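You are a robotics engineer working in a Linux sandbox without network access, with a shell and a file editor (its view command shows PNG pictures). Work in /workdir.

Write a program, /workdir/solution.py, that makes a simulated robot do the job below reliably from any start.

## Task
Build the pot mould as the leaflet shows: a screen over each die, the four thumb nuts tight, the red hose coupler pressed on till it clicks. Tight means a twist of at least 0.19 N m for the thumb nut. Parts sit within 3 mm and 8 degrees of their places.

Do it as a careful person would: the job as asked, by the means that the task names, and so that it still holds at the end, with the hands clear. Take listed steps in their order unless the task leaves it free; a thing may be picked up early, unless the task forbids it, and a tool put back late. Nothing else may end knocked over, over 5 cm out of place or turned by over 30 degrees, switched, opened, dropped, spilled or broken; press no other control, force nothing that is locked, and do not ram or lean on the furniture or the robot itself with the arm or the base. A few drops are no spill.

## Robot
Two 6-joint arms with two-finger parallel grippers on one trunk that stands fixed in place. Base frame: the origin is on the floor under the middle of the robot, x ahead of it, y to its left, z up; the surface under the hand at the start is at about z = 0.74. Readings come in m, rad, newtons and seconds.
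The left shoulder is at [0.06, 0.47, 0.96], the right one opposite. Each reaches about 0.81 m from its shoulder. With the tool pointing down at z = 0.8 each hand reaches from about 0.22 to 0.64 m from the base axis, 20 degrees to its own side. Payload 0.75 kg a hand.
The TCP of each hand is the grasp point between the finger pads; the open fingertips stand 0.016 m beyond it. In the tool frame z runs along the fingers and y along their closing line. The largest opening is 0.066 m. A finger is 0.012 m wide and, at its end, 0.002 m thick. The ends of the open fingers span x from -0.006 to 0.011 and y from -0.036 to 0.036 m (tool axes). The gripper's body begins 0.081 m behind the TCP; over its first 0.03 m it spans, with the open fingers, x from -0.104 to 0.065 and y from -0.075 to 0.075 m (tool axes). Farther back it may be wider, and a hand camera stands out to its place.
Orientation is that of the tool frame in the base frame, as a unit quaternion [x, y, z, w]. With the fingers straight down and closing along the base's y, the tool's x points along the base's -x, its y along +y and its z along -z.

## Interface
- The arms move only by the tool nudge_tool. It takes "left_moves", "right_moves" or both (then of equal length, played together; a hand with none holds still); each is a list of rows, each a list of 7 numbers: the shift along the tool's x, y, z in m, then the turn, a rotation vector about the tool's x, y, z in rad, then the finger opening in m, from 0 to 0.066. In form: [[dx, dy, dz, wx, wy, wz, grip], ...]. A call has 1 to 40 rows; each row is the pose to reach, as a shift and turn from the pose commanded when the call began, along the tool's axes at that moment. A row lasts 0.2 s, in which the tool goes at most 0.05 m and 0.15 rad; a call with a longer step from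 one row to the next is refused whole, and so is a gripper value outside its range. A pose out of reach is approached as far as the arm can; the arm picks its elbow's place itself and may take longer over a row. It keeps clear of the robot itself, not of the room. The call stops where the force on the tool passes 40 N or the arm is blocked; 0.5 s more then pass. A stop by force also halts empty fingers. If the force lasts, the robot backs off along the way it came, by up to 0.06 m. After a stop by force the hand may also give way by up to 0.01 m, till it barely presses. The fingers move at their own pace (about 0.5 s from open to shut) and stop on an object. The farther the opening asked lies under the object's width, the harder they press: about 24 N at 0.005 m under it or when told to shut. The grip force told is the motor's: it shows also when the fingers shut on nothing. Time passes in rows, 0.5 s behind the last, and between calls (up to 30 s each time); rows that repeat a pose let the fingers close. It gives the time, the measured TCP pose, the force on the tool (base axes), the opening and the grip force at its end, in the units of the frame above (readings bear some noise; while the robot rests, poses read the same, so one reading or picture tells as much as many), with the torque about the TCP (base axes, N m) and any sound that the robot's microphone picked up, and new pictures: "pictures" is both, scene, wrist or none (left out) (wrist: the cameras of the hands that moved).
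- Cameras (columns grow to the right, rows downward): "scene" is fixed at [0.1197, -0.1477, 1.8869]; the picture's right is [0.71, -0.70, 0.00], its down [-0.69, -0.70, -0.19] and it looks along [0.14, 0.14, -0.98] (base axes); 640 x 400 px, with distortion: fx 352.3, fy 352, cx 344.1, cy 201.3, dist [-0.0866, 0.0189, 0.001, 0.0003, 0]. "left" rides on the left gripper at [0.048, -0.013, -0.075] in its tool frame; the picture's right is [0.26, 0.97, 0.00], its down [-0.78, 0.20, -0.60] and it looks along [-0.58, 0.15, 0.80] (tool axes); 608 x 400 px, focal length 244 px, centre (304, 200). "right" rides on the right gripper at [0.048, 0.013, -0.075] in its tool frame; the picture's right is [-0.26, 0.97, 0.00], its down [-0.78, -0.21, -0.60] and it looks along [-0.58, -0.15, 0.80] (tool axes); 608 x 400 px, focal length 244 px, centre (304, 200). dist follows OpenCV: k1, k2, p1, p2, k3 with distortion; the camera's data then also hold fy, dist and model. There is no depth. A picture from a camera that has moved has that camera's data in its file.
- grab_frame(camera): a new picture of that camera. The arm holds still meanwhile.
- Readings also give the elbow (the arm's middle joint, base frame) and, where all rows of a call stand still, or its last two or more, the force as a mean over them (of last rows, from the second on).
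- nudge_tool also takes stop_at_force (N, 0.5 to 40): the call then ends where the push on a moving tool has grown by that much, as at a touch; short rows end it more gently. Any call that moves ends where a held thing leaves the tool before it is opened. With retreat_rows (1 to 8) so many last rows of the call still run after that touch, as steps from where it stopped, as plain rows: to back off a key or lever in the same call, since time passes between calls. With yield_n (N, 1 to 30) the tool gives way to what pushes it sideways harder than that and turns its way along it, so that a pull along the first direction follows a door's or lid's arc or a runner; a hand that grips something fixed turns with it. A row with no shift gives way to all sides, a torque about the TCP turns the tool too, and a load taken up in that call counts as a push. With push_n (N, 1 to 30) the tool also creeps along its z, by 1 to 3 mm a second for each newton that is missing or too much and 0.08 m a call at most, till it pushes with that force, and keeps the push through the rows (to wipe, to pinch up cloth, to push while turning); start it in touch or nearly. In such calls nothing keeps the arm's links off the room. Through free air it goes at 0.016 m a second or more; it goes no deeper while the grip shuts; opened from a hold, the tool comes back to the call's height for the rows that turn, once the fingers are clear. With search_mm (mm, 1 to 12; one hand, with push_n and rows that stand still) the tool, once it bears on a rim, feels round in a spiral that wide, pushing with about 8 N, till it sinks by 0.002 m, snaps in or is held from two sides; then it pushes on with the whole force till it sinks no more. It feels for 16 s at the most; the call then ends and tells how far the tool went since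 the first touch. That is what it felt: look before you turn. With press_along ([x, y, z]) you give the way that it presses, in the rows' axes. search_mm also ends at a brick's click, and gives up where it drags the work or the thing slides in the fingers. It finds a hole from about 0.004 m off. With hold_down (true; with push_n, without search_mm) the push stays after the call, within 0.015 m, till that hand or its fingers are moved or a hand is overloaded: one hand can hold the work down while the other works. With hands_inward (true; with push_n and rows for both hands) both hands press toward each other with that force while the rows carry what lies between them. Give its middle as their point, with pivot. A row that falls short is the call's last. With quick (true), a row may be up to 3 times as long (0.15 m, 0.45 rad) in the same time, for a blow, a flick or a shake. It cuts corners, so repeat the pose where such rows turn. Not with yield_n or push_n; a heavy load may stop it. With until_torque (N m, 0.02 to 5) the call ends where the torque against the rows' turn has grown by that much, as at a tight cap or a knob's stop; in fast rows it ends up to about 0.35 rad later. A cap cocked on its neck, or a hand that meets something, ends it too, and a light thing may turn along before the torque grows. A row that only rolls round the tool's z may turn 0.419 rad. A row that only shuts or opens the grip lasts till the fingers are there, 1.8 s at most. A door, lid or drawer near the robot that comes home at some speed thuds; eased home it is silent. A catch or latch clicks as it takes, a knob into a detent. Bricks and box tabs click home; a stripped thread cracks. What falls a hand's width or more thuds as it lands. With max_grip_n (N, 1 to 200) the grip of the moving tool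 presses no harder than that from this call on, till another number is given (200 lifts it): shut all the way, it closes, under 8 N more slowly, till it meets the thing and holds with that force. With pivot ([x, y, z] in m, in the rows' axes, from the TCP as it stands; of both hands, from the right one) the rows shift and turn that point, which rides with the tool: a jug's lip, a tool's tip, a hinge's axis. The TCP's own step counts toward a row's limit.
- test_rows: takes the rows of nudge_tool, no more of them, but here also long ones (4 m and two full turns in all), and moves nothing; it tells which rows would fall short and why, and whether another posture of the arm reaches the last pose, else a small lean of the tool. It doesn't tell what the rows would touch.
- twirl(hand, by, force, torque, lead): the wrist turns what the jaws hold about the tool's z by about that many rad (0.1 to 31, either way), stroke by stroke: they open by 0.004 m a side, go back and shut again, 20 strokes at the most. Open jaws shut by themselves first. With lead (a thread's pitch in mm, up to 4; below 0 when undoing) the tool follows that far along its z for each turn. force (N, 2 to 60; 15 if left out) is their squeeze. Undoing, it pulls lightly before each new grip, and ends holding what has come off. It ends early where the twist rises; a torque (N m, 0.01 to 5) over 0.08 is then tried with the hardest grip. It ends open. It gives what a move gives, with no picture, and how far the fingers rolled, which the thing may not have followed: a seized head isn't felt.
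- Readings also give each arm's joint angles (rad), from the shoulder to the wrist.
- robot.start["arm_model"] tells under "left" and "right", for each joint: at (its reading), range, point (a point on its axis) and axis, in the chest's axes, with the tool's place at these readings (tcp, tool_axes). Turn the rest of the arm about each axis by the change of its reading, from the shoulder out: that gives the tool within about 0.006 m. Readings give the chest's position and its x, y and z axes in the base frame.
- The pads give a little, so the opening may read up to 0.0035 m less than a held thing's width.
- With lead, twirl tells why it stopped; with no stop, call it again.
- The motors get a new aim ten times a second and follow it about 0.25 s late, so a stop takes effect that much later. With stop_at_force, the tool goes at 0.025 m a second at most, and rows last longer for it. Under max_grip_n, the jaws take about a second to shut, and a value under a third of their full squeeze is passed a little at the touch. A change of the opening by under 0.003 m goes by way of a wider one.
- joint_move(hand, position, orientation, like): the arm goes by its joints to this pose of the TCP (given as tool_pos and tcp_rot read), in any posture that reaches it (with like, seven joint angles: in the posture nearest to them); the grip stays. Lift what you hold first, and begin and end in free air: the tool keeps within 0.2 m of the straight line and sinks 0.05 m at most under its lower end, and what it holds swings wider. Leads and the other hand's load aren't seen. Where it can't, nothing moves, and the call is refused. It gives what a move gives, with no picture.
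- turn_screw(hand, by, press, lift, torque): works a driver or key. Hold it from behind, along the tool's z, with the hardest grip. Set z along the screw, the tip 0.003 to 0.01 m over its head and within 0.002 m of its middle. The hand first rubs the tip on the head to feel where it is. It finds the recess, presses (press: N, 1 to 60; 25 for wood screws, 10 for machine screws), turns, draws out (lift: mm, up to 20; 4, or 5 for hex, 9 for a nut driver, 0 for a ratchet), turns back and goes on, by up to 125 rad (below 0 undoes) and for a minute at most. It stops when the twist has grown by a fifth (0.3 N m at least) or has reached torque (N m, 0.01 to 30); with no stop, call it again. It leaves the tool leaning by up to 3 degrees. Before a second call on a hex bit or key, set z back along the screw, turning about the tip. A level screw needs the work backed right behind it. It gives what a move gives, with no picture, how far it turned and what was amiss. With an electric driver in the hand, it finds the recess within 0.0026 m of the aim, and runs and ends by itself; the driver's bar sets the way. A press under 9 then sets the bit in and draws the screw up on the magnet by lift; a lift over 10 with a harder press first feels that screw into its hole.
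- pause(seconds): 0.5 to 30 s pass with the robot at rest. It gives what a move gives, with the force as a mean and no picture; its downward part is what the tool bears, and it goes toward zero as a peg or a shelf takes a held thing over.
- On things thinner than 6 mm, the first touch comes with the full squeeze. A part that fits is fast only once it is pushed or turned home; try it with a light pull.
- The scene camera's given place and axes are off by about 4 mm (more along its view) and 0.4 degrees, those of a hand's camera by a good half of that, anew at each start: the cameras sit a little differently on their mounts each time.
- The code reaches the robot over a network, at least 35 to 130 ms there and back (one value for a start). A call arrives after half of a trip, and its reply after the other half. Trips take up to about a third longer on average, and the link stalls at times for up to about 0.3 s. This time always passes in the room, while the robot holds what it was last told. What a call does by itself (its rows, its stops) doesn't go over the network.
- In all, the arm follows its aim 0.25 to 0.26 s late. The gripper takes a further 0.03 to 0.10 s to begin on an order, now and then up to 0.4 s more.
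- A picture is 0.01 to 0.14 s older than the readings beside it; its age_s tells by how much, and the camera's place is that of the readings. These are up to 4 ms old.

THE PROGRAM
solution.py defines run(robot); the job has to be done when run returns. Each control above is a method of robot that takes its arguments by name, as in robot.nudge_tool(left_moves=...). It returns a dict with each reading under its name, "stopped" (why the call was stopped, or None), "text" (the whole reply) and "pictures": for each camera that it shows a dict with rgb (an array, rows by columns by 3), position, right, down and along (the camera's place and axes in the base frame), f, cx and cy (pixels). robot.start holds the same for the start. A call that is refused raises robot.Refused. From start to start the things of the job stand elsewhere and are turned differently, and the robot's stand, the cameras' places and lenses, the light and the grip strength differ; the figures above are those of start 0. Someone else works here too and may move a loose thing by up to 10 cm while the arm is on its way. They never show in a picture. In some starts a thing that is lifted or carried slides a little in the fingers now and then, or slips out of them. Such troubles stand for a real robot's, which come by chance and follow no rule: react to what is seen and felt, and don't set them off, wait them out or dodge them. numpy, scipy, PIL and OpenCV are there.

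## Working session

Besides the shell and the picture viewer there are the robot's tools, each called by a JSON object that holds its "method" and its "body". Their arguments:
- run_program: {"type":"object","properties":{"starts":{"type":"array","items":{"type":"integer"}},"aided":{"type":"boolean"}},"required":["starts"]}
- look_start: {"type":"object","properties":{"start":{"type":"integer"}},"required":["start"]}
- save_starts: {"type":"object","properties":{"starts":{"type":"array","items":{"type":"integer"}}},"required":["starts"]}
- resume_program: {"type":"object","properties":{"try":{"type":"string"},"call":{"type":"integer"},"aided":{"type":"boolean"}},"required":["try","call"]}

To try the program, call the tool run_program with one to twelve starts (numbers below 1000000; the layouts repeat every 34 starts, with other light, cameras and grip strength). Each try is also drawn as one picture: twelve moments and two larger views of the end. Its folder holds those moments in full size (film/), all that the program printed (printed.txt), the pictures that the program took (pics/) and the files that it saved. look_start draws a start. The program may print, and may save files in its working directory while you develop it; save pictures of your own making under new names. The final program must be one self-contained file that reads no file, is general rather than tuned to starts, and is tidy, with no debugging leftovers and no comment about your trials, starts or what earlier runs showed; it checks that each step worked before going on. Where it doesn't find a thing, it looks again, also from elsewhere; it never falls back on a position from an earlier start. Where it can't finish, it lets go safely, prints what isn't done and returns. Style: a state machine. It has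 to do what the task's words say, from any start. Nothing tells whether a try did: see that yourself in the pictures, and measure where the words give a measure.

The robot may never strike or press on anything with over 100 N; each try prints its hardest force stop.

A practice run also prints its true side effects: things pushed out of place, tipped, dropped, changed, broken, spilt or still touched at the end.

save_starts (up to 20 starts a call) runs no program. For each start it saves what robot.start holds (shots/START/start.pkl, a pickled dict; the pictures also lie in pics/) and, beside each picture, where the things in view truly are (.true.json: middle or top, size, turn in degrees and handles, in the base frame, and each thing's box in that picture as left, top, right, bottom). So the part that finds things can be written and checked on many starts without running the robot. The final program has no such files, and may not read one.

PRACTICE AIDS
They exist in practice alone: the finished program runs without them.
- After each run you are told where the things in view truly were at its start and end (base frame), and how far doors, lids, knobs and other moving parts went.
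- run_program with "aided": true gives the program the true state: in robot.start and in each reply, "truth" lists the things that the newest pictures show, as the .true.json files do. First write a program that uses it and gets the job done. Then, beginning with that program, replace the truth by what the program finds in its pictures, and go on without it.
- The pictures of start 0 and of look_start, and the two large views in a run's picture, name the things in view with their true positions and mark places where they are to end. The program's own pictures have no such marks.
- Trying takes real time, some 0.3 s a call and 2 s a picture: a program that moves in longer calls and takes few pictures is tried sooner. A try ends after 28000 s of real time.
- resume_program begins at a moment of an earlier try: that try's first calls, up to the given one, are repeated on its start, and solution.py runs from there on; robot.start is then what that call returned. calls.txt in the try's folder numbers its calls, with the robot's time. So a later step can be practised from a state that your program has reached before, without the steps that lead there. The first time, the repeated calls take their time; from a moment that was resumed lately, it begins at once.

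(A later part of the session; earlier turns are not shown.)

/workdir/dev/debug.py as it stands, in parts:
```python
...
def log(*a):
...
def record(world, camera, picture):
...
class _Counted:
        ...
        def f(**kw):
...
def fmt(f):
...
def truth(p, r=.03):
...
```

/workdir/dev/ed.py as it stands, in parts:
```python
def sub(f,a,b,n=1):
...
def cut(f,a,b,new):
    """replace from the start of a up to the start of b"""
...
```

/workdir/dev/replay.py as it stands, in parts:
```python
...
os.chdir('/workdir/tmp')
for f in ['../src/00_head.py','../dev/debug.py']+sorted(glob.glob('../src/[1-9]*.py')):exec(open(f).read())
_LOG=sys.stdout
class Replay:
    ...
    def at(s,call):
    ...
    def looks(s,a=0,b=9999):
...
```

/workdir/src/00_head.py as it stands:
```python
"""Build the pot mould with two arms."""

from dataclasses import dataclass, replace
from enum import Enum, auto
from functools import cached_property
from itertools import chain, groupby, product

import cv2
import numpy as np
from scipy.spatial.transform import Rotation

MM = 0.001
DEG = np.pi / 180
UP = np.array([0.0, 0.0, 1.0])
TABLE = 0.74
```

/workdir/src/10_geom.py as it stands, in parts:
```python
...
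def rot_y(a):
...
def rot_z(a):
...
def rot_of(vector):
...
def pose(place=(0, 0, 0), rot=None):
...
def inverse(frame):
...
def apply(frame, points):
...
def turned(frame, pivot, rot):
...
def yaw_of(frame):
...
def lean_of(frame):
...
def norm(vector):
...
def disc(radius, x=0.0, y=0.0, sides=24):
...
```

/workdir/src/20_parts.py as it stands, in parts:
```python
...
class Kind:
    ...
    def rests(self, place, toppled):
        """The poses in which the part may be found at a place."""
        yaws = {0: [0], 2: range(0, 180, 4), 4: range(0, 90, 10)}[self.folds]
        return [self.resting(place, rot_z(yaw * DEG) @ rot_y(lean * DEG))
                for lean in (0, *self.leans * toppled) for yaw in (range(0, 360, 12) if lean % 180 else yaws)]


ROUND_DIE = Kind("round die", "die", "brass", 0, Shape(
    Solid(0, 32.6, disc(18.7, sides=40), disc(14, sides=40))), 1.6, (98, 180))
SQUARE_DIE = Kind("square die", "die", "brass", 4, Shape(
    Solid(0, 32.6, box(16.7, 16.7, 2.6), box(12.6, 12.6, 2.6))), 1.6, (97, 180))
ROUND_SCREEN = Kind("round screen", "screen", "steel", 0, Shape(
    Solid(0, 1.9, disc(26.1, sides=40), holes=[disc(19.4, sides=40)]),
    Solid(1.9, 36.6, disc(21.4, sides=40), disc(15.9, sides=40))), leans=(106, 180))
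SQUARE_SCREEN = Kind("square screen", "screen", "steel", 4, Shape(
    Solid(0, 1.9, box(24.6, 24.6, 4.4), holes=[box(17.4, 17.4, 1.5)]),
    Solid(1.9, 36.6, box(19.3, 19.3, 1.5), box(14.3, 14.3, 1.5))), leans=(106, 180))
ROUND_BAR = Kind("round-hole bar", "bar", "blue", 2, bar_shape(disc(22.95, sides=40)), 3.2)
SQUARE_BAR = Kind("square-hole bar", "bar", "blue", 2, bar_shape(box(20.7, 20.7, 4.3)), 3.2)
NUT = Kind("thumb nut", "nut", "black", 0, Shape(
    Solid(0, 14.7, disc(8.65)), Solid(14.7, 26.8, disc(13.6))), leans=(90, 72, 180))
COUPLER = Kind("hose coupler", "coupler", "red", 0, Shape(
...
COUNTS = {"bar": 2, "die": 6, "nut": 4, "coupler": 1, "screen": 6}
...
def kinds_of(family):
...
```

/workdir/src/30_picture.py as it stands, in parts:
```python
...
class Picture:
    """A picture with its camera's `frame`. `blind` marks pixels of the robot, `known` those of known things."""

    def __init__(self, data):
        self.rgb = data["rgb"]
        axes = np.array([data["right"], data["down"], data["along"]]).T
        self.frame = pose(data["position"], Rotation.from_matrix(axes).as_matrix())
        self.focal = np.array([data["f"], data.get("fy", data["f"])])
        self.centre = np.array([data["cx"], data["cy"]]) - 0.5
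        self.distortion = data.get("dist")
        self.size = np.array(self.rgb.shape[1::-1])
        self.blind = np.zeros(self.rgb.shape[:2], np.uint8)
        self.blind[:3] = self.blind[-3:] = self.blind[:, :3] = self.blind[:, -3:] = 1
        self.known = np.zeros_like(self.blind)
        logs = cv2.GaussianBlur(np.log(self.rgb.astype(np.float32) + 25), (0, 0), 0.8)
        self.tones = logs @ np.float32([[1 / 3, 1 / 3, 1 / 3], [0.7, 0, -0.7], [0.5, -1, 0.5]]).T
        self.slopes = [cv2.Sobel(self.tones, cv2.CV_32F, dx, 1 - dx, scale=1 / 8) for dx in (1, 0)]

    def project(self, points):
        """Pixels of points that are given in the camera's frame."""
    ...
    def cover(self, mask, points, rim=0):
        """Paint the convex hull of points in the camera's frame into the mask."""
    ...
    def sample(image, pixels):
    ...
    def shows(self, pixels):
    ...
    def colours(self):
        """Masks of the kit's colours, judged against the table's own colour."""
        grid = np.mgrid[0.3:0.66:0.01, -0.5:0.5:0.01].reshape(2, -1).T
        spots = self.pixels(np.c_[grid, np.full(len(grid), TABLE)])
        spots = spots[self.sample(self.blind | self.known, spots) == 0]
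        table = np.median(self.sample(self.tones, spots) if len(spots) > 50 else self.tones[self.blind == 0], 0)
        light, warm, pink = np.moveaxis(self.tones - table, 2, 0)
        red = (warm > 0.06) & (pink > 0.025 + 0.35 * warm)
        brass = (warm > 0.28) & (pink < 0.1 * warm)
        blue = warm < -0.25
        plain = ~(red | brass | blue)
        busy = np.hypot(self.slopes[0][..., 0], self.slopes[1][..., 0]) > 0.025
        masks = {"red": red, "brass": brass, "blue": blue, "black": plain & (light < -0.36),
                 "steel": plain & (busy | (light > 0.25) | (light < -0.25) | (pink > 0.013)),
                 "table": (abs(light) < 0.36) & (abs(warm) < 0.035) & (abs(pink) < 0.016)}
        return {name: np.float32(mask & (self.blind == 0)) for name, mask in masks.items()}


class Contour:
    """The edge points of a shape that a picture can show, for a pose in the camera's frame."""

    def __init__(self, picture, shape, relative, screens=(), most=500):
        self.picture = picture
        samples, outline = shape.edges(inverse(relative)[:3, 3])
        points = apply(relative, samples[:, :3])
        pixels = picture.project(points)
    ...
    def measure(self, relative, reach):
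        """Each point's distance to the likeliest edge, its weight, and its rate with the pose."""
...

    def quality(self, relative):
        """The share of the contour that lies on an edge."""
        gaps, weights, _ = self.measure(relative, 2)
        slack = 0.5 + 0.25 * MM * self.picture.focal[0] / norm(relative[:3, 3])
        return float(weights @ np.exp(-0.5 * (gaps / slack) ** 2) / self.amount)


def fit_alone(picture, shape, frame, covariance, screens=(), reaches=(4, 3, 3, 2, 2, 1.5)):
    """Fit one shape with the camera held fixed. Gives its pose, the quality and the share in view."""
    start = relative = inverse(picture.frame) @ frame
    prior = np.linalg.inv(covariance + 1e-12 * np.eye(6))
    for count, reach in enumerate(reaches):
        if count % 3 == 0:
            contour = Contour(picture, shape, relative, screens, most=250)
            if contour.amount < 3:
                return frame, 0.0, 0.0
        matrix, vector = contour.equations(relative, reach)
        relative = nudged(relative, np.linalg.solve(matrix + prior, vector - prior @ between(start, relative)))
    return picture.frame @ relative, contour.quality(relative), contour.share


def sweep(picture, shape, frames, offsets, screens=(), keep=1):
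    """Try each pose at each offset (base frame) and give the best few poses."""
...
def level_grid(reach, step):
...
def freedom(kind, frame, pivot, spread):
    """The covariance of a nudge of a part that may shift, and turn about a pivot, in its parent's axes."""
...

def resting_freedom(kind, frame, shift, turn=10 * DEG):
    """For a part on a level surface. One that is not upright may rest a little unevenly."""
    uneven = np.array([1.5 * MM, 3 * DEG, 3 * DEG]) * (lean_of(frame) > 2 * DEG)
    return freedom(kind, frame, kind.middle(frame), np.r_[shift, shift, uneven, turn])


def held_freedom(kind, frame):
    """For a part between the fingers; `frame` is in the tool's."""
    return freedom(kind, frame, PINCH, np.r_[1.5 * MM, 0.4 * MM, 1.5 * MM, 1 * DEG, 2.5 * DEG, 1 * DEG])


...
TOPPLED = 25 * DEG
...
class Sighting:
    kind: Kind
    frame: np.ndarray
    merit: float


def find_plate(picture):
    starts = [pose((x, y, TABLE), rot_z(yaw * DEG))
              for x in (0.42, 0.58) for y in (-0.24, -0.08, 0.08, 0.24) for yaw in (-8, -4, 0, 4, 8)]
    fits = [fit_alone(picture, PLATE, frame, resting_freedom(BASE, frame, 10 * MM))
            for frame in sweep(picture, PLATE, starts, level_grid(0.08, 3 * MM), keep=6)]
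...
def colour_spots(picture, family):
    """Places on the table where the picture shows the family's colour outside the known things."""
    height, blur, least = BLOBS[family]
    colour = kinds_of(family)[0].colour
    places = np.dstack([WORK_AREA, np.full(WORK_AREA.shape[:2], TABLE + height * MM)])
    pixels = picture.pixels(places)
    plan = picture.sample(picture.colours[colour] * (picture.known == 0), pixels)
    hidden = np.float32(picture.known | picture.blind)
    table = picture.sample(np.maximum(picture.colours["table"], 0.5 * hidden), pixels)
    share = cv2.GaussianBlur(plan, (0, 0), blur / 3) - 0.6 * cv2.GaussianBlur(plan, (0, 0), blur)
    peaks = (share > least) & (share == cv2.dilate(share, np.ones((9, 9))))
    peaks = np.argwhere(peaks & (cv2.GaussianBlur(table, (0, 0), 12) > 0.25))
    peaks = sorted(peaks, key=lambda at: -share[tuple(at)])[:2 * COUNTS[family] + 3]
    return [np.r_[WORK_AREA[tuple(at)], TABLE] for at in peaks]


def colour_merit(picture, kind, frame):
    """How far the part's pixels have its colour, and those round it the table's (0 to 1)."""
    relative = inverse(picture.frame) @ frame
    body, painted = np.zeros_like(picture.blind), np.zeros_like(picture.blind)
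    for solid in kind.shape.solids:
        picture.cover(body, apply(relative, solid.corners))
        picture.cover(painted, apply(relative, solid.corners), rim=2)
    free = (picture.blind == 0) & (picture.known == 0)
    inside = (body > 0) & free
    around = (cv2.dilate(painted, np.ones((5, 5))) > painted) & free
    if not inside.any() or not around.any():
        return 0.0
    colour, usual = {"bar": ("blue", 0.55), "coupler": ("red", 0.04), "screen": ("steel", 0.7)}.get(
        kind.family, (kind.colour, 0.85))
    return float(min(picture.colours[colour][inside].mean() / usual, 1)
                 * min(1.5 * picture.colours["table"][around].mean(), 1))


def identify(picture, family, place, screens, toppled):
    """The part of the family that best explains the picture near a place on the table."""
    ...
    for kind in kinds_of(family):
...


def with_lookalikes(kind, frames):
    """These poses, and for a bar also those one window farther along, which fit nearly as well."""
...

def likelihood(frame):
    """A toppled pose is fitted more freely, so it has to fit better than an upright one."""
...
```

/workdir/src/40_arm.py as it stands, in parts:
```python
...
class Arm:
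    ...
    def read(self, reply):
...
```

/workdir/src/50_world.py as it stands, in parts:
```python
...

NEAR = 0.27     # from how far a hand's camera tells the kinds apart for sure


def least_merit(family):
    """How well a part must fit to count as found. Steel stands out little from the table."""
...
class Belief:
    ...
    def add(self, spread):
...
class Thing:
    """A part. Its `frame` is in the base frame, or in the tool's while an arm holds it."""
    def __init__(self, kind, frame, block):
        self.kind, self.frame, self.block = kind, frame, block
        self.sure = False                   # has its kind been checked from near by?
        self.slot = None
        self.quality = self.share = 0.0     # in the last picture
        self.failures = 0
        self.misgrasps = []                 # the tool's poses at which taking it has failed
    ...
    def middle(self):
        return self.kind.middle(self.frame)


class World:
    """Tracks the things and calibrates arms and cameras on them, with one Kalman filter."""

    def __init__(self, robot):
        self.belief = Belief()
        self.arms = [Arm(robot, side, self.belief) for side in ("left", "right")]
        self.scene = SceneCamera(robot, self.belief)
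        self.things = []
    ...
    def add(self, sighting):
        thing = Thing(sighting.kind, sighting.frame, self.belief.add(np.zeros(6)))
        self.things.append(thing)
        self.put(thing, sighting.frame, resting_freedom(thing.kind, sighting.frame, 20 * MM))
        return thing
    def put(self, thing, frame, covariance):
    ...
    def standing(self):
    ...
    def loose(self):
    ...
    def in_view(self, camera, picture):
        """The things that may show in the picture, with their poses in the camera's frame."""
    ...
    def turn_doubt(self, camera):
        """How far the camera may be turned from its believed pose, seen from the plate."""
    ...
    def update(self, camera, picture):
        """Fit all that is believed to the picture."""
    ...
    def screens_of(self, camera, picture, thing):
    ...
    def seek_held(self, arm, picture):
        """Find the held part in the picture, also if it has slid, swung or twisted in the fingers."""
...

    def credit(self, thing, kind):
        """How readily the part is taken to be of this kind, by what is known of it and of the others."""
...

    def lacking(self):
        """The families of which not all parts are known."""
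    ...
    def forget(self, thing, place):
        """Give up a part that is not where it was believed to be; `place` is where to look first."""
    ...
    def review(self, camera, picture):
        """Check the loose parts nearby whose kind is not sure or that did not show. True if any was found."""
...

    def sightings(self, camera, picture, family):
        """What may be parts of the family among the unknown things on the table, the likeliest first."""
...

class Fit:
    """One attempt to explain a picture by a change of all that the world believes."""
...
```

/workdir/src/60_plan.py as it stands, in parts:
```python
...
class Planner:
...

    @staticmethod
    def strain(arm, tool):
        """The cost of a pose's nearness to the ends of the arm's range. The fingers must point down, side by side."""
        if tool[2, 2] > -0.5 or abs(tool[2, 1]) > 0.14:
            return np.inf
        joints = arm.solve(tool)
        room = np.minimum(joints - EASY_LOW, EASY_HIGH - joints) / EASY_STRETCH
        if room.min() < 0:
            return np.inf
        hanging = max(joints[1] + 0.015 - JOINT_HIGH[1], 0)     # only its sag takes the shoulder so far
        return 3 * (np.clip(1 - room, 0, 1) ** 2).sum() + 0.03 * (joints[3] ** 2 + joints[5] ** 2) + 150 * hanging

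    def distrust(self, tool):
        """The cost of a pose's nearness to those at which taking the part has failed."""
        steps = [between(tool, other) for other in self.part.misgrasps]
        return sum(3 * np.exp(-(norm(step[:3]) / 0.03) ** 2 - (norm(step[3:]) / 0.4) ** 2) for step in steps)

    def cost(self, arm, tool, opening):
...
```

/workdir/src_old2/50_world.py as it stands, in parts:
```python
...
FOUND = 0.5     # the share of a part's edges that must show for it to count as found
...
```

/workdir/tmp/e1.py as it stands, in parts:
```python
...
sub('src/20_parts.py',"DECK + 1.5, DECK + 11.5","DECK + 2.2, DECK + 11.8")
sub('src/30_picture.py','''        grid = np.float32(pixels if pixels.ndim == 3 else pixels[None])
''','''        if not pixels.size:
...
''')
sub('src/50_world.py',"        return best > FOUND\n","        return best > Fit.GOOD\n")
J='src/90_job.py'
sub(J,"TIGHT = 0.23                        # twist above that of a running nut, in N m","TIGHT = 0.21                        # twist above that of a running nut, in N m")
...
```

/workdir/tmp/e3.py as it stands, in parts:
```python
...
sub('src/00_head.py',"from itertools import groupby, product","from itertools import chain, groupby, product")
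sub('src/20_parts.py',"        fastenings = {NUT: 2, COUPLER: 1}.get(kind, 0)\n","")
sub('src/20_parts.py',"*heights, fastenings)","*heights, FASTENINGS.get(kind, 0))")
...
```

View /workdir/tmp/m.jpg

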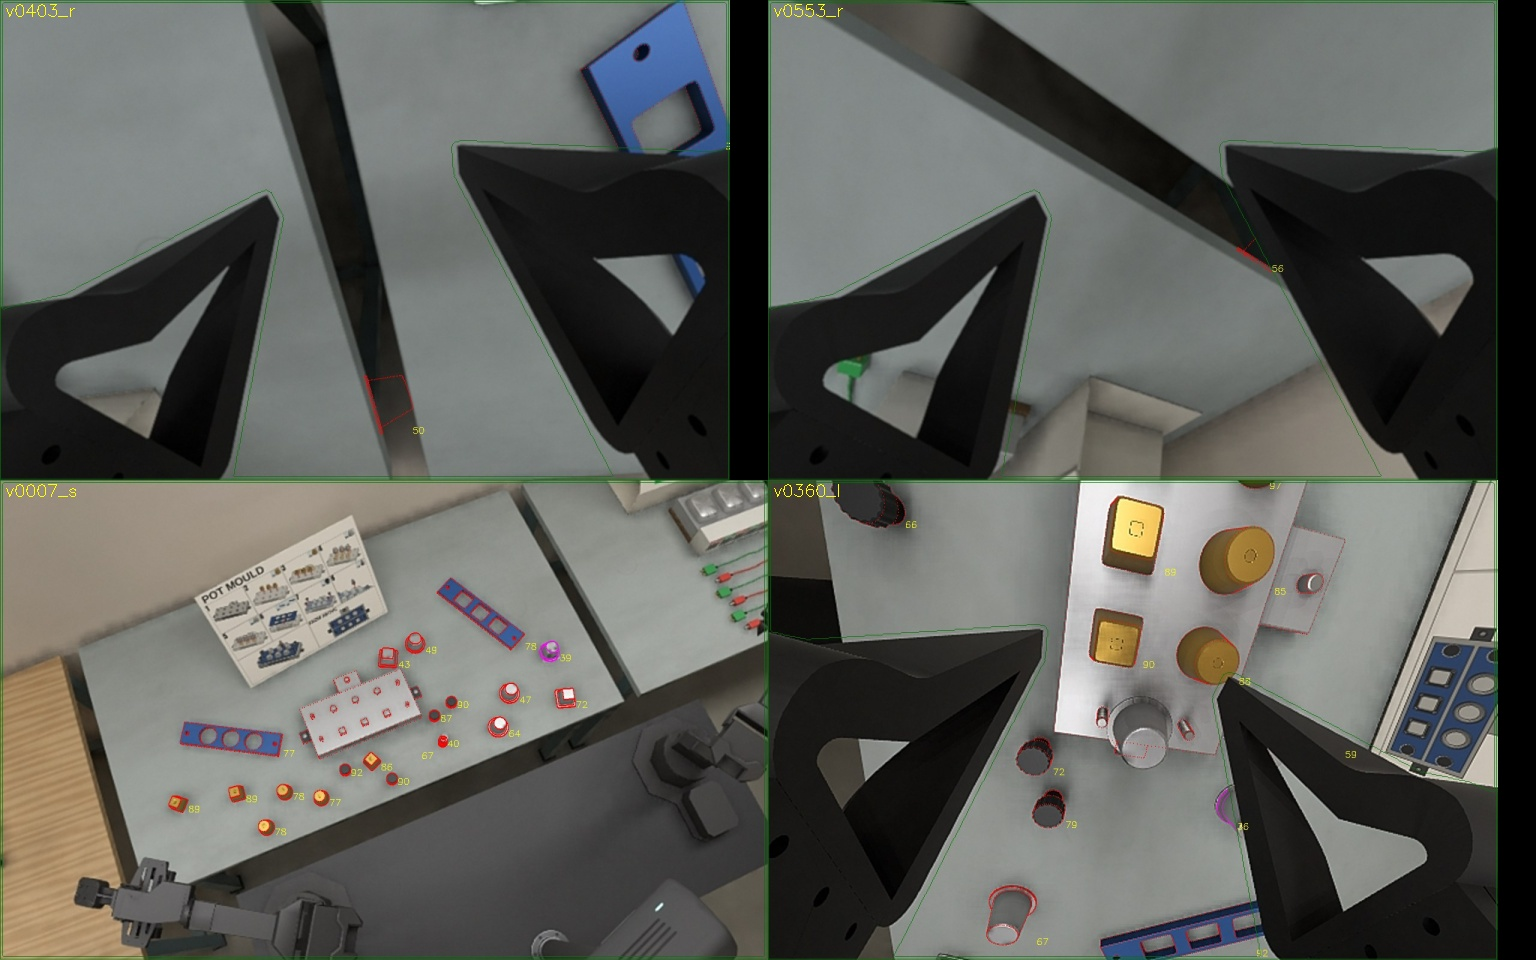

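```bash
cd /workdir && cp -r src src_old4 && cat > tmp/e.py <<'EOF'
from ed import *
P='src/30_picture.py'; W='src/50_world.py'; L='src/60_plan.py'; J='src/90_job.py'; K='src/20_parts.py'
sub(K,'''                for lean in (0, *self.leans * toppled) for yaw in (range(0, 360, 12) if lean % 180 else yaws)]
''','''                for lean in (0, *self.leans * toppled) for yaw in (range(0, 360, 12) if lean % 180 else yaws)]

    def tumbles(self, frame):
        """All the ways in which a part that seems to be at `frame` may be turned when something props it."""
        if self.family == "bar":
            return [rot_z(yaw_of(frame) + yaw * DEG) @ rot_of((pitch * DEG, 0, 0)) @ rot_y(roll * DEG)
                    for yaw, pitch, roll in product(range(-6, 7, 3), range(-16, 17, 4), range(-28, 29, 14))]
        return [rot_z(yaw) @ rot_y(lean) @ rot_z(spin * DEG)
                for lean in np.linspace(0, np.pi, 13) for spin in range(0, 90, 23 if self.folds else 90)
                for yaw in np.linspace(0, 2 * np.pi, 1 + int(23 * np.sin(lean)), endpoint=False)]

    def propped(self, frame):
        """Does the part need more than the table to rest on in this pose?"""
        lean = lean_of(frame)
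        askew = min(lean, 1) * self.radius > 2 * MM and all(abs(lean / DEG - rest) > 7 for rest in self.leans)
        return askew or apply(frame, self.shape.corners)[:, 2].min() > TABLE + 4 * MM
''')
sub(P,'''    """A picture with its camera's `frame`. `blind` marks pixels of the robot, `known` those of known things."""
''','''    """A picture with its camera's `frame`.

    `blind` marks the pixels of the robot, `known` those of known things, `slabs` the broad faces of
    known things on which a part may lie.
    """
''')
sub(P,'''        self.known = np.zeros_like(self.blind)
''','''        self.known, self.slabs = np.zeros_like(self.blind), np.zeros_like(self.blind)
''')
sub(P,'''self.sample(self.blind | self.known, spots)''','''self.sample(self.blind | self.known | self.slabs, spots)''')
sub(P,'''"black": plain & (light < -0.36),
''','''"black": plain & (light < -0.36), "busy": busy,
''')
sub(P,'''for name, mask in masks.items()}
''','''for name, mask in masks.items()}

    def mask(self, colour):
        """Where a colour shows outside the known things. Slabs count as table; on them steel shows by its edges."""
        mask = self.colours[colour]
        if colour == "steel":
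            edges = cv2.morphologyEx(self.colours["busy"] * (self.known == 0), cv2.MORPH_CLOSE, np.ones((19, 19)))
            mask = np.where(self.slabs, edges, mask)
        return np.maximum(mask, self.slabs * (colour == "table")) * (self.known == 0)
''')
cut(P,'    def quality(self, relative):','def fit_alone','''    def quality(self, relative, all_round=False):
        """The share of the contour that lies on an edge; `all_round`, edges of every direction must do so."""
        gaps, weights, _ = self.measure(relative, 2)
        slack = 0.5 + 0.25 * MM * self.picture.focal[0] / norm(relative[:3, 3])
        matches = weights * np.exp(-0.5 * (gaps / slack) ** 2)
        quality = float(matches.sum() / self.amount)
        if all_round:
            facing = (self.normals @ disc(1, sides=16)[:8].T) ** 4
            return min(quality, 0.2 + ((matches @ facing + quality) / (self.weights @ facing + 1)).min())
        return quality


''')
sub(P,'contour.quality(relative), contour.share','contour.quality(relative, all_round=True), contour.share')
cut(P,'def resting_freedom','def held_freedom','''def resting_freedom(kind, frame, shift, turn=10 * DEG):
    """For a part at rest. One that is not upright may lie a little unevenly, one that is propped very much so."""
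    uneven = np.array([1.5 * MM, 3 * DEG, 3 * DEG]) * (4 if kind.propped(frame) else lean_of(frame) > 2 * DEG)
    return freedom(kind, frame, kind.middle(frame), np.r_[shift, shift, uneven, turn])


''')
sub(P,'picture.colours[colour] * (picture.known == 0), pixels','picture.mask(colour), pixels')
sub(P,'np.maximum(picture.colours["table"], 0.5','np.maximum(picture.mask("table"), 0.5')
sub(P,'picture.colours[colour][inside]','picture.mask(colour)[inside]')
sub(P,'picture.colours["table"][around]','picture.mask("table")[around]')
cut(P,'def identify','def with_lookalikes','')
cut(P,'def likelihood',None,'')

sub(W,'''        self.sure = False                   # has its kind been checked from near by?
''','''        self.sure = False                   # has its kind been checked from near by?
        self.lead = 0.0                     # by how much that kind has fitted better than the other
        self.strayed = False                # may it have fallen?
''')
sub(W,'''        return self.kind.middle(self.frame)
''','''        return self.kind.middle(self.frame)

    @property
    def propped(self):
        return self.kind.propped(self.frame)

    @property
    def toppled(self):
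        return lean_of(self.frame) > TOPPLED
''')
sub(W,'''        self.things.append(thing)
''','''        thing.strayed = thing.kind.family in self.traces
        thing.lead = 0.05 * thing.toppled
        self.things.append(thing)
''')
cut(W,'    def credit(self','    def lacking','''    def gaps(self, points, but=None):
        """How far each point is, at least, from the things that stand about."""
        gaps = np.full(len(points), 0.03)
        for thing in self.standing():
            near = np.hypot(*(points - thing.middle).T[:2]) < thing.kind.radius + 0.04
            if thing is not but and near.any():
                gaps[near] = np.minimum(gaps[near], thing.kind.shape.gaps(apply(inverse(thing.frame), points[near])))
        return gaps

    def proppings(self, picture, kind, frame, thing):
        """The poses, along the line of sight through `frame`, in which a part comes to touch another thing."""
        middle, rots = kind.middle(frame), np.array(kind.tumbles(frame))
        sight = (middle - picture.frame[:3, 3]) / norm(middle - picture.frame[:3, 3])
        outline = kind.shape.samples[::len(kind.shape.samples) // 90, :3] - kind.height / 2 * UP
        points, middles = outline @ rots.transpose(0, 2, 1), np.tile(middle - 0.08 * sight, (len(rots), 1))
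        for _ in range(8):
            placed = points + middles[:, None]
            gaps = self.gaps(placed.reshape(-1, 3), thing).reshape(len(rots), -1).min(1)
            middles += np.outer(np.minimum(gaps, placed[..., 2].min(1) - TABLE), sight)
        return [pose(middle, rot) @ pose(-kind.height / 2 * UP)
                for middle, rot, gap in zip(middles, rots, gaps) if gap < 15 * MM]

    def likelihood(self, kind, frame, thing):
        """How readily a part is believed to be of this kind and to lie so. A freer fit has to be a better one."""
        others = [other for other in self.things if other.kind is kind and other is not thing]
        count = COUNTS[kind.family] / len(kinds_of(kind.family))
        if sum(other.slot is not None for other in others) >= count:
            return 0.0
        credit = 0.9 if sum(other.sure for other in others) >= count else 1.0
        if not kind.propped(frame):
            return credit * (0.92 if lean_of(frame) > TOPPLED else 1.0)
        points = apply(frame, kind.shape.samples[::3, :3])
        touches = abs(self.gaps(points, thing).min()) < 6 * MM and points[:, 2].min() > TABLE - 6 * MM
        return credit * (0.85 if touches else 0.6)

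    def matches(self, picture, kind, starts, screens, least_share, thing=None):
        """The sightings that come of fitting a part from each of these poses."""
        for frame in with_lookalikes(kind, starts):
            for reaches in [(8, 6, 5, 5, 4, 4)] * int(kind.propped(frame)) + [(4, 3, 3, 2, 2, 1.5)]:
                frame, quality, share = fit_alone(
                    picture, kind.shape, frame, resting_freedom(kind, frame, 8 * MM), screens, reaches)
            yield Sighting(kind, frame, quality * min(share / least_share, 1) * self.likelihood(kind, frame, thing))

    def seek_standing(self, camera, picture, thing):
        """Find a loose part in the picture round its believed pose, and tell round from square."""
        def attempt(kind, starts):
            starts = sweep(picture, kind.shape, starts, offsets, screens, min(2 + len(starts) // 12, 8))
            for fit in self.matches(picture, kind, starts, screens, 0.3, thing):
                fit.merit -= thing.lead * (kind is not thing.kind)
                fits[kind] = likeliest([fits[kind], fit])
        screens, offsets = self.screens_of(camera, picture, thing), level_grid(15 * MM, 1.25 * MM)
        fits = {kind: Sighting(kind, thing.frame, 0.0) for kind in kinds_of(thing.kind.family)}
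        for kind in fits:
            yaws = range(-4, 5) if kind.folds == 2 else range(-45, 45, 9) if kind.folds else [0]
            attempt(kind, [turned(thing.frame, thing.middle, rot_z(yaw * DEG)) for yaw in yaws])
            if thing.toppled or thing.propped or thing.strayed and not thing.sure:
                attempt(kind, kind.rests(np.r_[thing.middle[:2], TABLE], toppled=True))
        if (thing.strayed or thing.propped) and likeliest(fits.values()).merit < CONVINCING:
            offsets = level_grid(14 * MM, 2 * MM)
            for kind in fits:
                attempt(kind, self.proppings(picture, kind, thing.frame, thing))
        best = likeliest(fits.values())
        log("  seek", thing.kind.name, ["%s%.0f %.2f" % (f.kind.name[0], lean_of(f.frame) / DEG, f.merit) for f in fits.values()], (best.kind.middle(best.frame) - thing.middle) * 1e3, "PROPPED" * int(best.kind.propped(best.frame)))
        if best.merit < least_merit(best.kind.family):
            return False
        thing.kind, thing.sure = best.kind, norm(thing.place - picture.frame[:3, 3]) < NEAR
        thing.lead = min(best.merit - min(fit.merit for fit in fits.values()), 0.08)
        self.put(thing, best.frame, resting_freedom(best.kind, best.frame, 8 * MM))
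        return True

''')
cut(W,'    def sightings(self','class Fit','''    def mark_known(self, picture, view, family, anywhere):
        """Mark the known things in the picture; if the family may lie `anywhere`, of slabs only the edges."""
        picture.known[:] = picture.slabs[:] = 0
        for thing, relative in view.items():
            for solid in thing.kind.shape.solids:
                slab = anywhere and thing.kind.family in {"plate", "bar"} - {family} and solid.radius > 30 * MM
                picture.cover(picture.slabs if slab else picture.known, apply(relative, solid.corners), rim=1)
            if anywhere:
                edges = Contour(picture, thing.kind.shape, relative, most=2000).points
                for pixel in picture.project(apply(relative, edges)).round().astype(int):
                    cv2.circle(picture.known, pixel.tolist(), 4, 1, -1)

    def identify(self, picture, family, place, screens, anywhere):
        """The part of the family that best explains the picture near a place on the table."""
        def attempt(kind, starts, offsets, keep):
            starts = sweep(picture, kind.shape, starts, offsets, screens * (family != "bar"), keep)
            return [replace(fit, merit=fit.merit * colour_merit(picture, kind, fit.frame))
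                    for fit in self.matches(picture, kind, starts, screens, 0.6)]
        pixel, toppled = norm(place - picture.frame[:3, 3]) / picture.focal[0], family in self.traces
        offsets = level_grid(0.1, 4 * MM) if family == "bar" else level_grid(16 * MM, min(3 * pixel, 2 * MM))
        fits = [fit for kind in kinds_of(family)
                for fit in attempt(kind, kind.rests(place, toppled), offsets, 2 + 4 * toppled)]
        if anywhere and likeliest(fits).merit < CONVINCING:
            frame = likeliest(fits).frame if family == "bar" and fits else pose(place)
            offsets = offsets[abs(offsets).max(1) < 0.05]
            for kind in kinds_of(family):
                fits += attempt(kind, self.proppings(picture, kind, frame, None), offsets, 8)
        return likeliest(fits)

    def sightings(self, camera, picture, family, anywhere):
        """What may be parts of the family, the likeliest first: on the table or, `anywhere`, on other things too."""
        view = self.in_view(camera, picture)
        self.mark_known(picture, view, family, anywhere)
        found = []
        for spot in colour_spots(picture, family)[:5 if family in self.traces else None]:
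            distance = norm(spot - picture.frame[:3, 3])
            if camera is self.scene or distance < 0.5:
                found.append(self.identify(picture, family, spot, self.screens(view),
                                           anywhere and (distance < 0.35 or family == "bar")))
        return sorted((sighting for sighting in found if sighting.merit), key=lambda sighting: -sighting.merit)

    def discover(self, camera, picture, anywhere):
        """Add the missing parts that the picture shows. True if there are any."""
        count = len(self.things)
        for family in self.lacking():
            least = 0.36 if camera is self.scene else least_merit(family)
            for sighting in self.sightings(camera, picture, family, anywhere and family in self.traces):
                gap = min(norm(sighting.kind.middle(sighting.frame) - thing.middle) for thing in self.standing())
                log("sighted", sighting.kind.name, fmt(sighting.frame), "%.2f" % sighting.merit) if sighting.merit > 0.25 else None
                if sighting.merit > least and gap > (0.05 if family == "bar" else 0.022) and family in self.lacking():
                    self.add(sighting)
        return len(self.things) > count

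    def look(self, camera, thing=None, anywhere=False):
        """Take a picture and learn from it. With a thing: search for it, and tell if it was found."""
        picture = camera.picture()
        found = thing is not None and (self.seek_held(camera, picture) if thing is camera.held
                                       else self.seek_standing(camera, picture, thing))
        if thing in self.loose() and not found:
            self.forget(thing, thing.middle)
        self.update(camera, picture)
        if camera is self.scene or self.turn_doubt(camera) < 0.3 * DEG:
            reviewed = camera is not self.scene and self.review(camera, picture)
            if self.discover(camera, picture, anywhere) or reviewed:
                self.update(camera, picture)
        record(self, camera, picture)
        return found and thing in self.things


''')
sub(W,'''for sure
''','''for sure
CONVINCING = 0.66   # a fit so good that no freer one is tried
''')
sub(W,'NEAR = 0.27     #','NEAR = 0.27         #')
sub(P,'''    merit: float

''','''    merit: float


def likeliest(sightings):
    return max(sightings, key=lambda sighting: sighting.merit, default=Sighting(None, None, 0.0))

''')
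EOF
PYTHONPATH=dev python3 tmp/e.py && cat > dev/t_any.py <<'EOF'
exec(open('/workdir/dev/replay.py').read())
record0=record
for spec in sys.argv[1:]:
    run,start,a,b=spec.split(':');a=int(a);b=int(b)
    R=Replay(run,start,a);w=R.w
    print('==',spec,w.lacking())
    base=list(w.things)
    for c in R.looks(a,b):
        t=time.time();cam=R.at(c);w.look(cam,anywhere=True)
        for p in [p for p in w.things if p not in base]:
            print('   FOUND',p.kind.name,p.middle*1e3,'lean %.0f'%(lean_of(p.frame)/DEG),'q %.2f'%p.quality,truth(p.middle))
            if os.environ.get('KEEP') is None:w.things.remove(p)
        print('   %.0f s'%(time.time()-t),flush=True)
EOF
export OMP_NUM_THREADS=1; (python3 dev/t_any.py 024:53:168:176 024:27:352:360 024:27:403:403 > tmp/o1.txt 2>&1 &  python3 dev/t_any.py 024:26:62:70 024:52:276:284 024:24:212:217 > tmp/o2.txt 2>&1; wait); cat tmp/o1.txt tmp/o2.txt | grep -v " look" | cut -c1-200
```

```text
== 024:53:168:176 ['die']
Traceback (most recent call last):
  File "/workdir/dev/t_any.py", line 9, in <module>
    t=time.time();cam=R.at(c);w.look(cam,anywhere=True)
                              ~~~~~~^^^^^^^^^^^^^^^^^^^
  File "<string>", line 322, in review
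  File "<string>", line 288, in seek_standing
  File "<string>", line 282, in attempt
AttributeError: 'Thing' object has no attribute 'lead'
== 024:26:62:70 ['die']
[64 0s] sighted round die (516.0 -28.7 771.1 y-120.0 l0.4) 0.79
   FOUND round die [516.17 -28.62 787.28] lean 0 q 0.93 [('round die', [0.515, -0.028, 0.789], 143.0, 0, [0.772, 0.806])]
   4 s
[67 0s] sighted round die (515.6 -29.5 773.1 y-0.0 l0.0) 0.77
   FOUND round die [515.58 -29.5  789.49] lean 0 q 0.90 [('round die', [0.515, -0.028, 0.789], 143.0, 0, [0.772, 0.806])]
   4 s
[70 0s] sighted round die (501.8 -30.4 798.0 y10.4 l119.0) 0.65
   FOUND round die [516.11 -28.69 789.55] lean 118 q 0.77 [('round die', [0.515, -0.028, 0.789], 143.0, 0, [0.772, 0.806])]
   4 s
== 024:52:276:284 ['die', 'screen']
[278 0s] sighted round die (556.1 306.2 749.2 y0.1 l1.1) 0.78
[278 0s] sighted round screen (550.8 349.8 768.8 y-37.0 l64.1) 0.43
   FOUND round die [556.37 306.33 765.42] lean 1 q 0.92 [('round die', [0.553, 0.305, 0.767], 141.0, 0, [0.75, 0.784])]
   9 s
[281 0s] sighted square screen (519.0 223.9 786.1 y-45.2 l60.2) 0.32
   5 s
[284 0s] sighted round die (560.6 300.4 740.0 y0.0 l0.0) 0.76
[284 0s] sighted round screen (558.5 351.8 759.7 y-37.0 l59.3) 0.51
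   FOUND round die [560.17 300.63 756.3 ] lean 0 q 0.73 [('round die', [0.553, 0.305, 0.767], 141.0, 0, [0.75, 0.784])]
   FOUND round screen [569.55 343.28 770.  ] lean 62 q 0.59 
   6 s
== 024:24:212:217 ['die']
[214 0s] sighted round die (558.3 33.9 741.7 y-0.0 l21.0) 0.78
   FOUND round die [564.33  33.63 756.66] lean 21 q 0.92 [('round die', [0.559, 0.032, 0.763], -152.0, 23, [0.737, 0.788])]
   3 s
[217 0s] sighted round die (554.8 36.4 746.2 y-27.4 l22.2) 0.76
   FOUND round die [560.94  36.1  761.3 ] lean 22 q 0.89 [('round die', [0.559, 0.032, 0.763], -152.0, 23, [0.737, 0.788])]
   3 s
```

```bash
cd /workdir && cat > tmp/e.py <<'EOF'
from ed import *
P='src/30_picture.py'; W='src/50_world.py'; L='src/60_plan.py'; J='src/90_job.py'; K='src/20_parts.py'
sub('src/00_head.py','from dataclasses','from copy import copy\nfrom dataclasses')
cut(W,'    def mark_known','    def identify','''    @staticmethod
    def unexplained(picture, view, family, anywhere):
        """The picture with the known things marked; if the family may lie `anywhere`, of slabs only the edges."""
        marked = copy(picture)
        marked.blind, marked.known, marked.slabs = picture.blind.copy(), picture.known.copy(), picture.slabs.copy()
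        for thing, relative in view.items():
            broad = anywhere and thing.kind.family in {"plate", "bar"} - {family}
            for solid in thing.kind.shape.solids:
                mask = marked.slabs if broad and solid.radius > 30 * MM else marked.known
                picture.cover(mask, apply(relative, solid.corners), rim=1)
            if broad and family == "screen":
                edges = Contour(picture, thing.kind.shape, relative, most=2000).points
                for pixel in picture.project(apply(relative, edges)).round().astype(int):
                    cv2.circle(marked.blind, pixel.tolist(), 3, 1, -1)
        return marked

''')
sub(W,'        self.mark_known(picture, view, family, anywhere)\n','        picture = self.unexplained(picture, view, family, anywhere)\n')
sub(W,'''    def matches(self, picture, kind, starts, screens, least_share, thing=None):
        """The sightings that come of fitting a part from each of these poses."""
        for frame in with_lookalikes(kind, starts):
''','''    def matches(self, picture, kind, starts, offsets, screens, least_share, thing=None):
        """The sightings that come of fitting a part from the best in each stretch of these poses."""
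        stretches = np.array_split(starts, 1 if kind.family == "bar" else min(1 + len(starts) // 12, 5))
        starts = [frame for stretch in stretches for frame in sweep(picture, kind.shape, stretch, offsets, screens, 2)]
        for frame in with_lookalikes(kind, starts):
''')
sub(W,'''            starts = sweep(picture, kind.shape, starts, offsets, screens, min(2 + len(starts) // 12, 8))
            for fit in self.matches(picture, kind, starts, screens, 0.3, thing):''','''            for fit in self.matches(picture, kind, starts, offsets, screens, 0.3, thing):''')
sub(W,'''        def attempt(kind, starts, offsets, keep):
            starts = sweep(picture, kind.shape, starts, offsets, screens * (family != "bar"), keep)
''','''        def attempt(kind, starts):
''')
sub(W,'self.matches(picture, kind, starts, screens, 0.6)','self.matches(picture, kind, starts, offsets, screens * (family != "bar"), 0.6)')
sub(W,'''        fits = [fit for kind in kinds_of(family)
                for fit in attempt(kind, kind.rests(place, toppled), offsets, 2 + 4 * toppled)]''','''        fits = [fit for kind in kinds_of(family) for fit in attempt(kind, kind.rests(place, toppled))]''')
sub(W,'frame, None), offsets, 8)','frame, None))')
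sub('dev/replay.py','_LOG=sys.stdout','_LOG=sys.stdout;Thing.lead=0.;Thing.strayed=False')
EOF
PYTHONPATH=dev python3 tmp/e.py; export OMP_NUM_THREADS=1; (python3 dev/t_any.py 024:53:168:176 024:27:352:360 024:27:403:403 > tmp/o1.txt 2>&1 &  python3 dev/t_any.py 024:26:62:70 024:52:276:284 024:24:212:217 > tmp/o2.txt 2>&1; wait); cat tmp/o1.txt tmp/o2.txt | grep -v " look" | cut -c1-200
```

```text
== 024:53:168:176 ['die']
[170 0s]   seek square die ['r0 0.28', 's0 0.83'] [-0.27 -0.08 -0.  ] 
[170 0s] sighted round die (476.6 164.7 772.1 y-0.0 l8.1) 0.69
   FOUND round die [480.75 163.17 786.39] lean 2 q 0.89 [('round die', [0.486, 0.161, 0.789], -165.0, 0, [0.772, 0.806])]
   4 s
[173 0s] sighted round die (480.1 163.7 771.7 y0.0 l0.5) 0.81
   FOUND round die [479.95 163.74 788.02] lean 1 q 0.95 [('round die', [0.486, 0.161, 0.789], -165.0, 0, [0.772, 0.806])]
   4 s
[176 0s] sighted round die (480.1 163.9 769.3 y-0.0 l4.2) 0.69
   FOUND round die [480.24 162.73 785.55] lean 4 q 0.86 [('round die', [0.486, 0.161, 0.789], -165.0, 0, [0.772, 0.806])]
   4 s
== 024:27:352:360 ['screen']
[354 0s] sighted round screen (495.0 60.1 771.1 y-0.0 l1.2) 0.62
   FOUND round screen [495.71  59.51 787.23] lean 1 q 0.68 [('round screen', [0.494, 0.056, 0.79], 5.0, 0, [0.772, 0.809])]
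   7 s
[357 0s] sighted round screen (494.5 60.2 772.6 y-119.7 l3.0) 0.57
[357 0s] sighted round screen (519.9 173.9 808.1 y-86.4 l59.3) 0.26
   FOUND round screen [494.9   60.4  790.26] lean 1 q 0.67 [('round screen', [0.494, 0.056, 0.79], 5.0, 0, [0.772, 0.809])]
   12 s
[360 0s] sighted round screen (487.3 82.5 820.3 y-76.5 l142.5) 0.43
   FOUND round screen [488.89  71.49 805.94] lean 142 q 0.48 [('round screen', [0.494, 0.056, 0.79], 5.0, 0, [0.772, 0.809])]
   7 s
== 024:27:403:403 []
   0 s
== 024:26:62:70 ['die']
[64 0s] sighted round die (516.1 -28.5 770.9 y59.9 l0.5) 0.79
   FOUND round die [516.22 -28.57 787.19] lean 0 q 0.93 [('round die', [0.515, -0.028, 0.789], 143.0, 0, [0.772, 0.806])]
   4 s
[67 0s] sighted round die (515.6 -29.5 773.1 y-0.0 l0.0) 0.77
   FOUND round die [515.57 -29.51 789.52] lean 0 q 0.90 [('round die', [0.515, -0.028, 0.789], 143.0, 0, [0.772, 0.806])]
   4 s
[70 0s] sighted round die (501.7 -30.4 798.1 y1.4 l119.1) 0.65
   FOUND round die [516.07 -28.69 789.63] lean 118 q 0.77 [('round die', [0.515, -0.028, 0.789], 143.0, 0, [0.772, 0.806])]
   5 s
== 024:52:276:284 ['die', 'screen']
[278 0s] sighted round die (556.1 306.0 749.1 y0.0 l1.5) 0.77
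[278 0s] sighted round screen (562.4 327.3 798.2 y-179.7 l120.1) 0.29
   FOUND round die [556.37 306.32 765.41] lean 1 q 0.93 [('round die', [0.553, 0.305, 0.767], 141.0, 0, [0.75, 0.784])]
   9 s
   6 s
[284 0s] sighted round die (560.6 300.4 740.0 y0.0 l0.0) 0.76
[284 0s] sighted round screen (555.0 357.2 760.9 y-45.0 l63.2) 0.44
   FOUND round die [560.15 300.66 756.3 ] lean 0 q 0.73 [('round die', [0.553, 0.305, 0.767], 141.0, 0, [0.75, 0.784])]
   FOUND round screen [571.62 341.84 768.12] lean 60 q 0.57 
   6 s
== 024:24:212:217 ['die']
[214 0s] sighted round die (557.8 34.2 742.4 y-0.1 l21.1) 0.78
   FOUND round die [564.19  33.74 756.9 ] lean 21 q 0.92 [('round die', [0.559, 0.032, 0.763], -152.0, 23, [0.737, 0.788])]
   3 s
[217 0s] sighted round die (554.8 36.4 746.2 y-0.1 l22.2) 0.76
   FOUND round die [560.94  36.1  761.3 ] lean 22 q 0.89 [('round die', [0.559, 0.032, 0.763], -152.0, 23, [0.737, 0.788])]
   3 s
```

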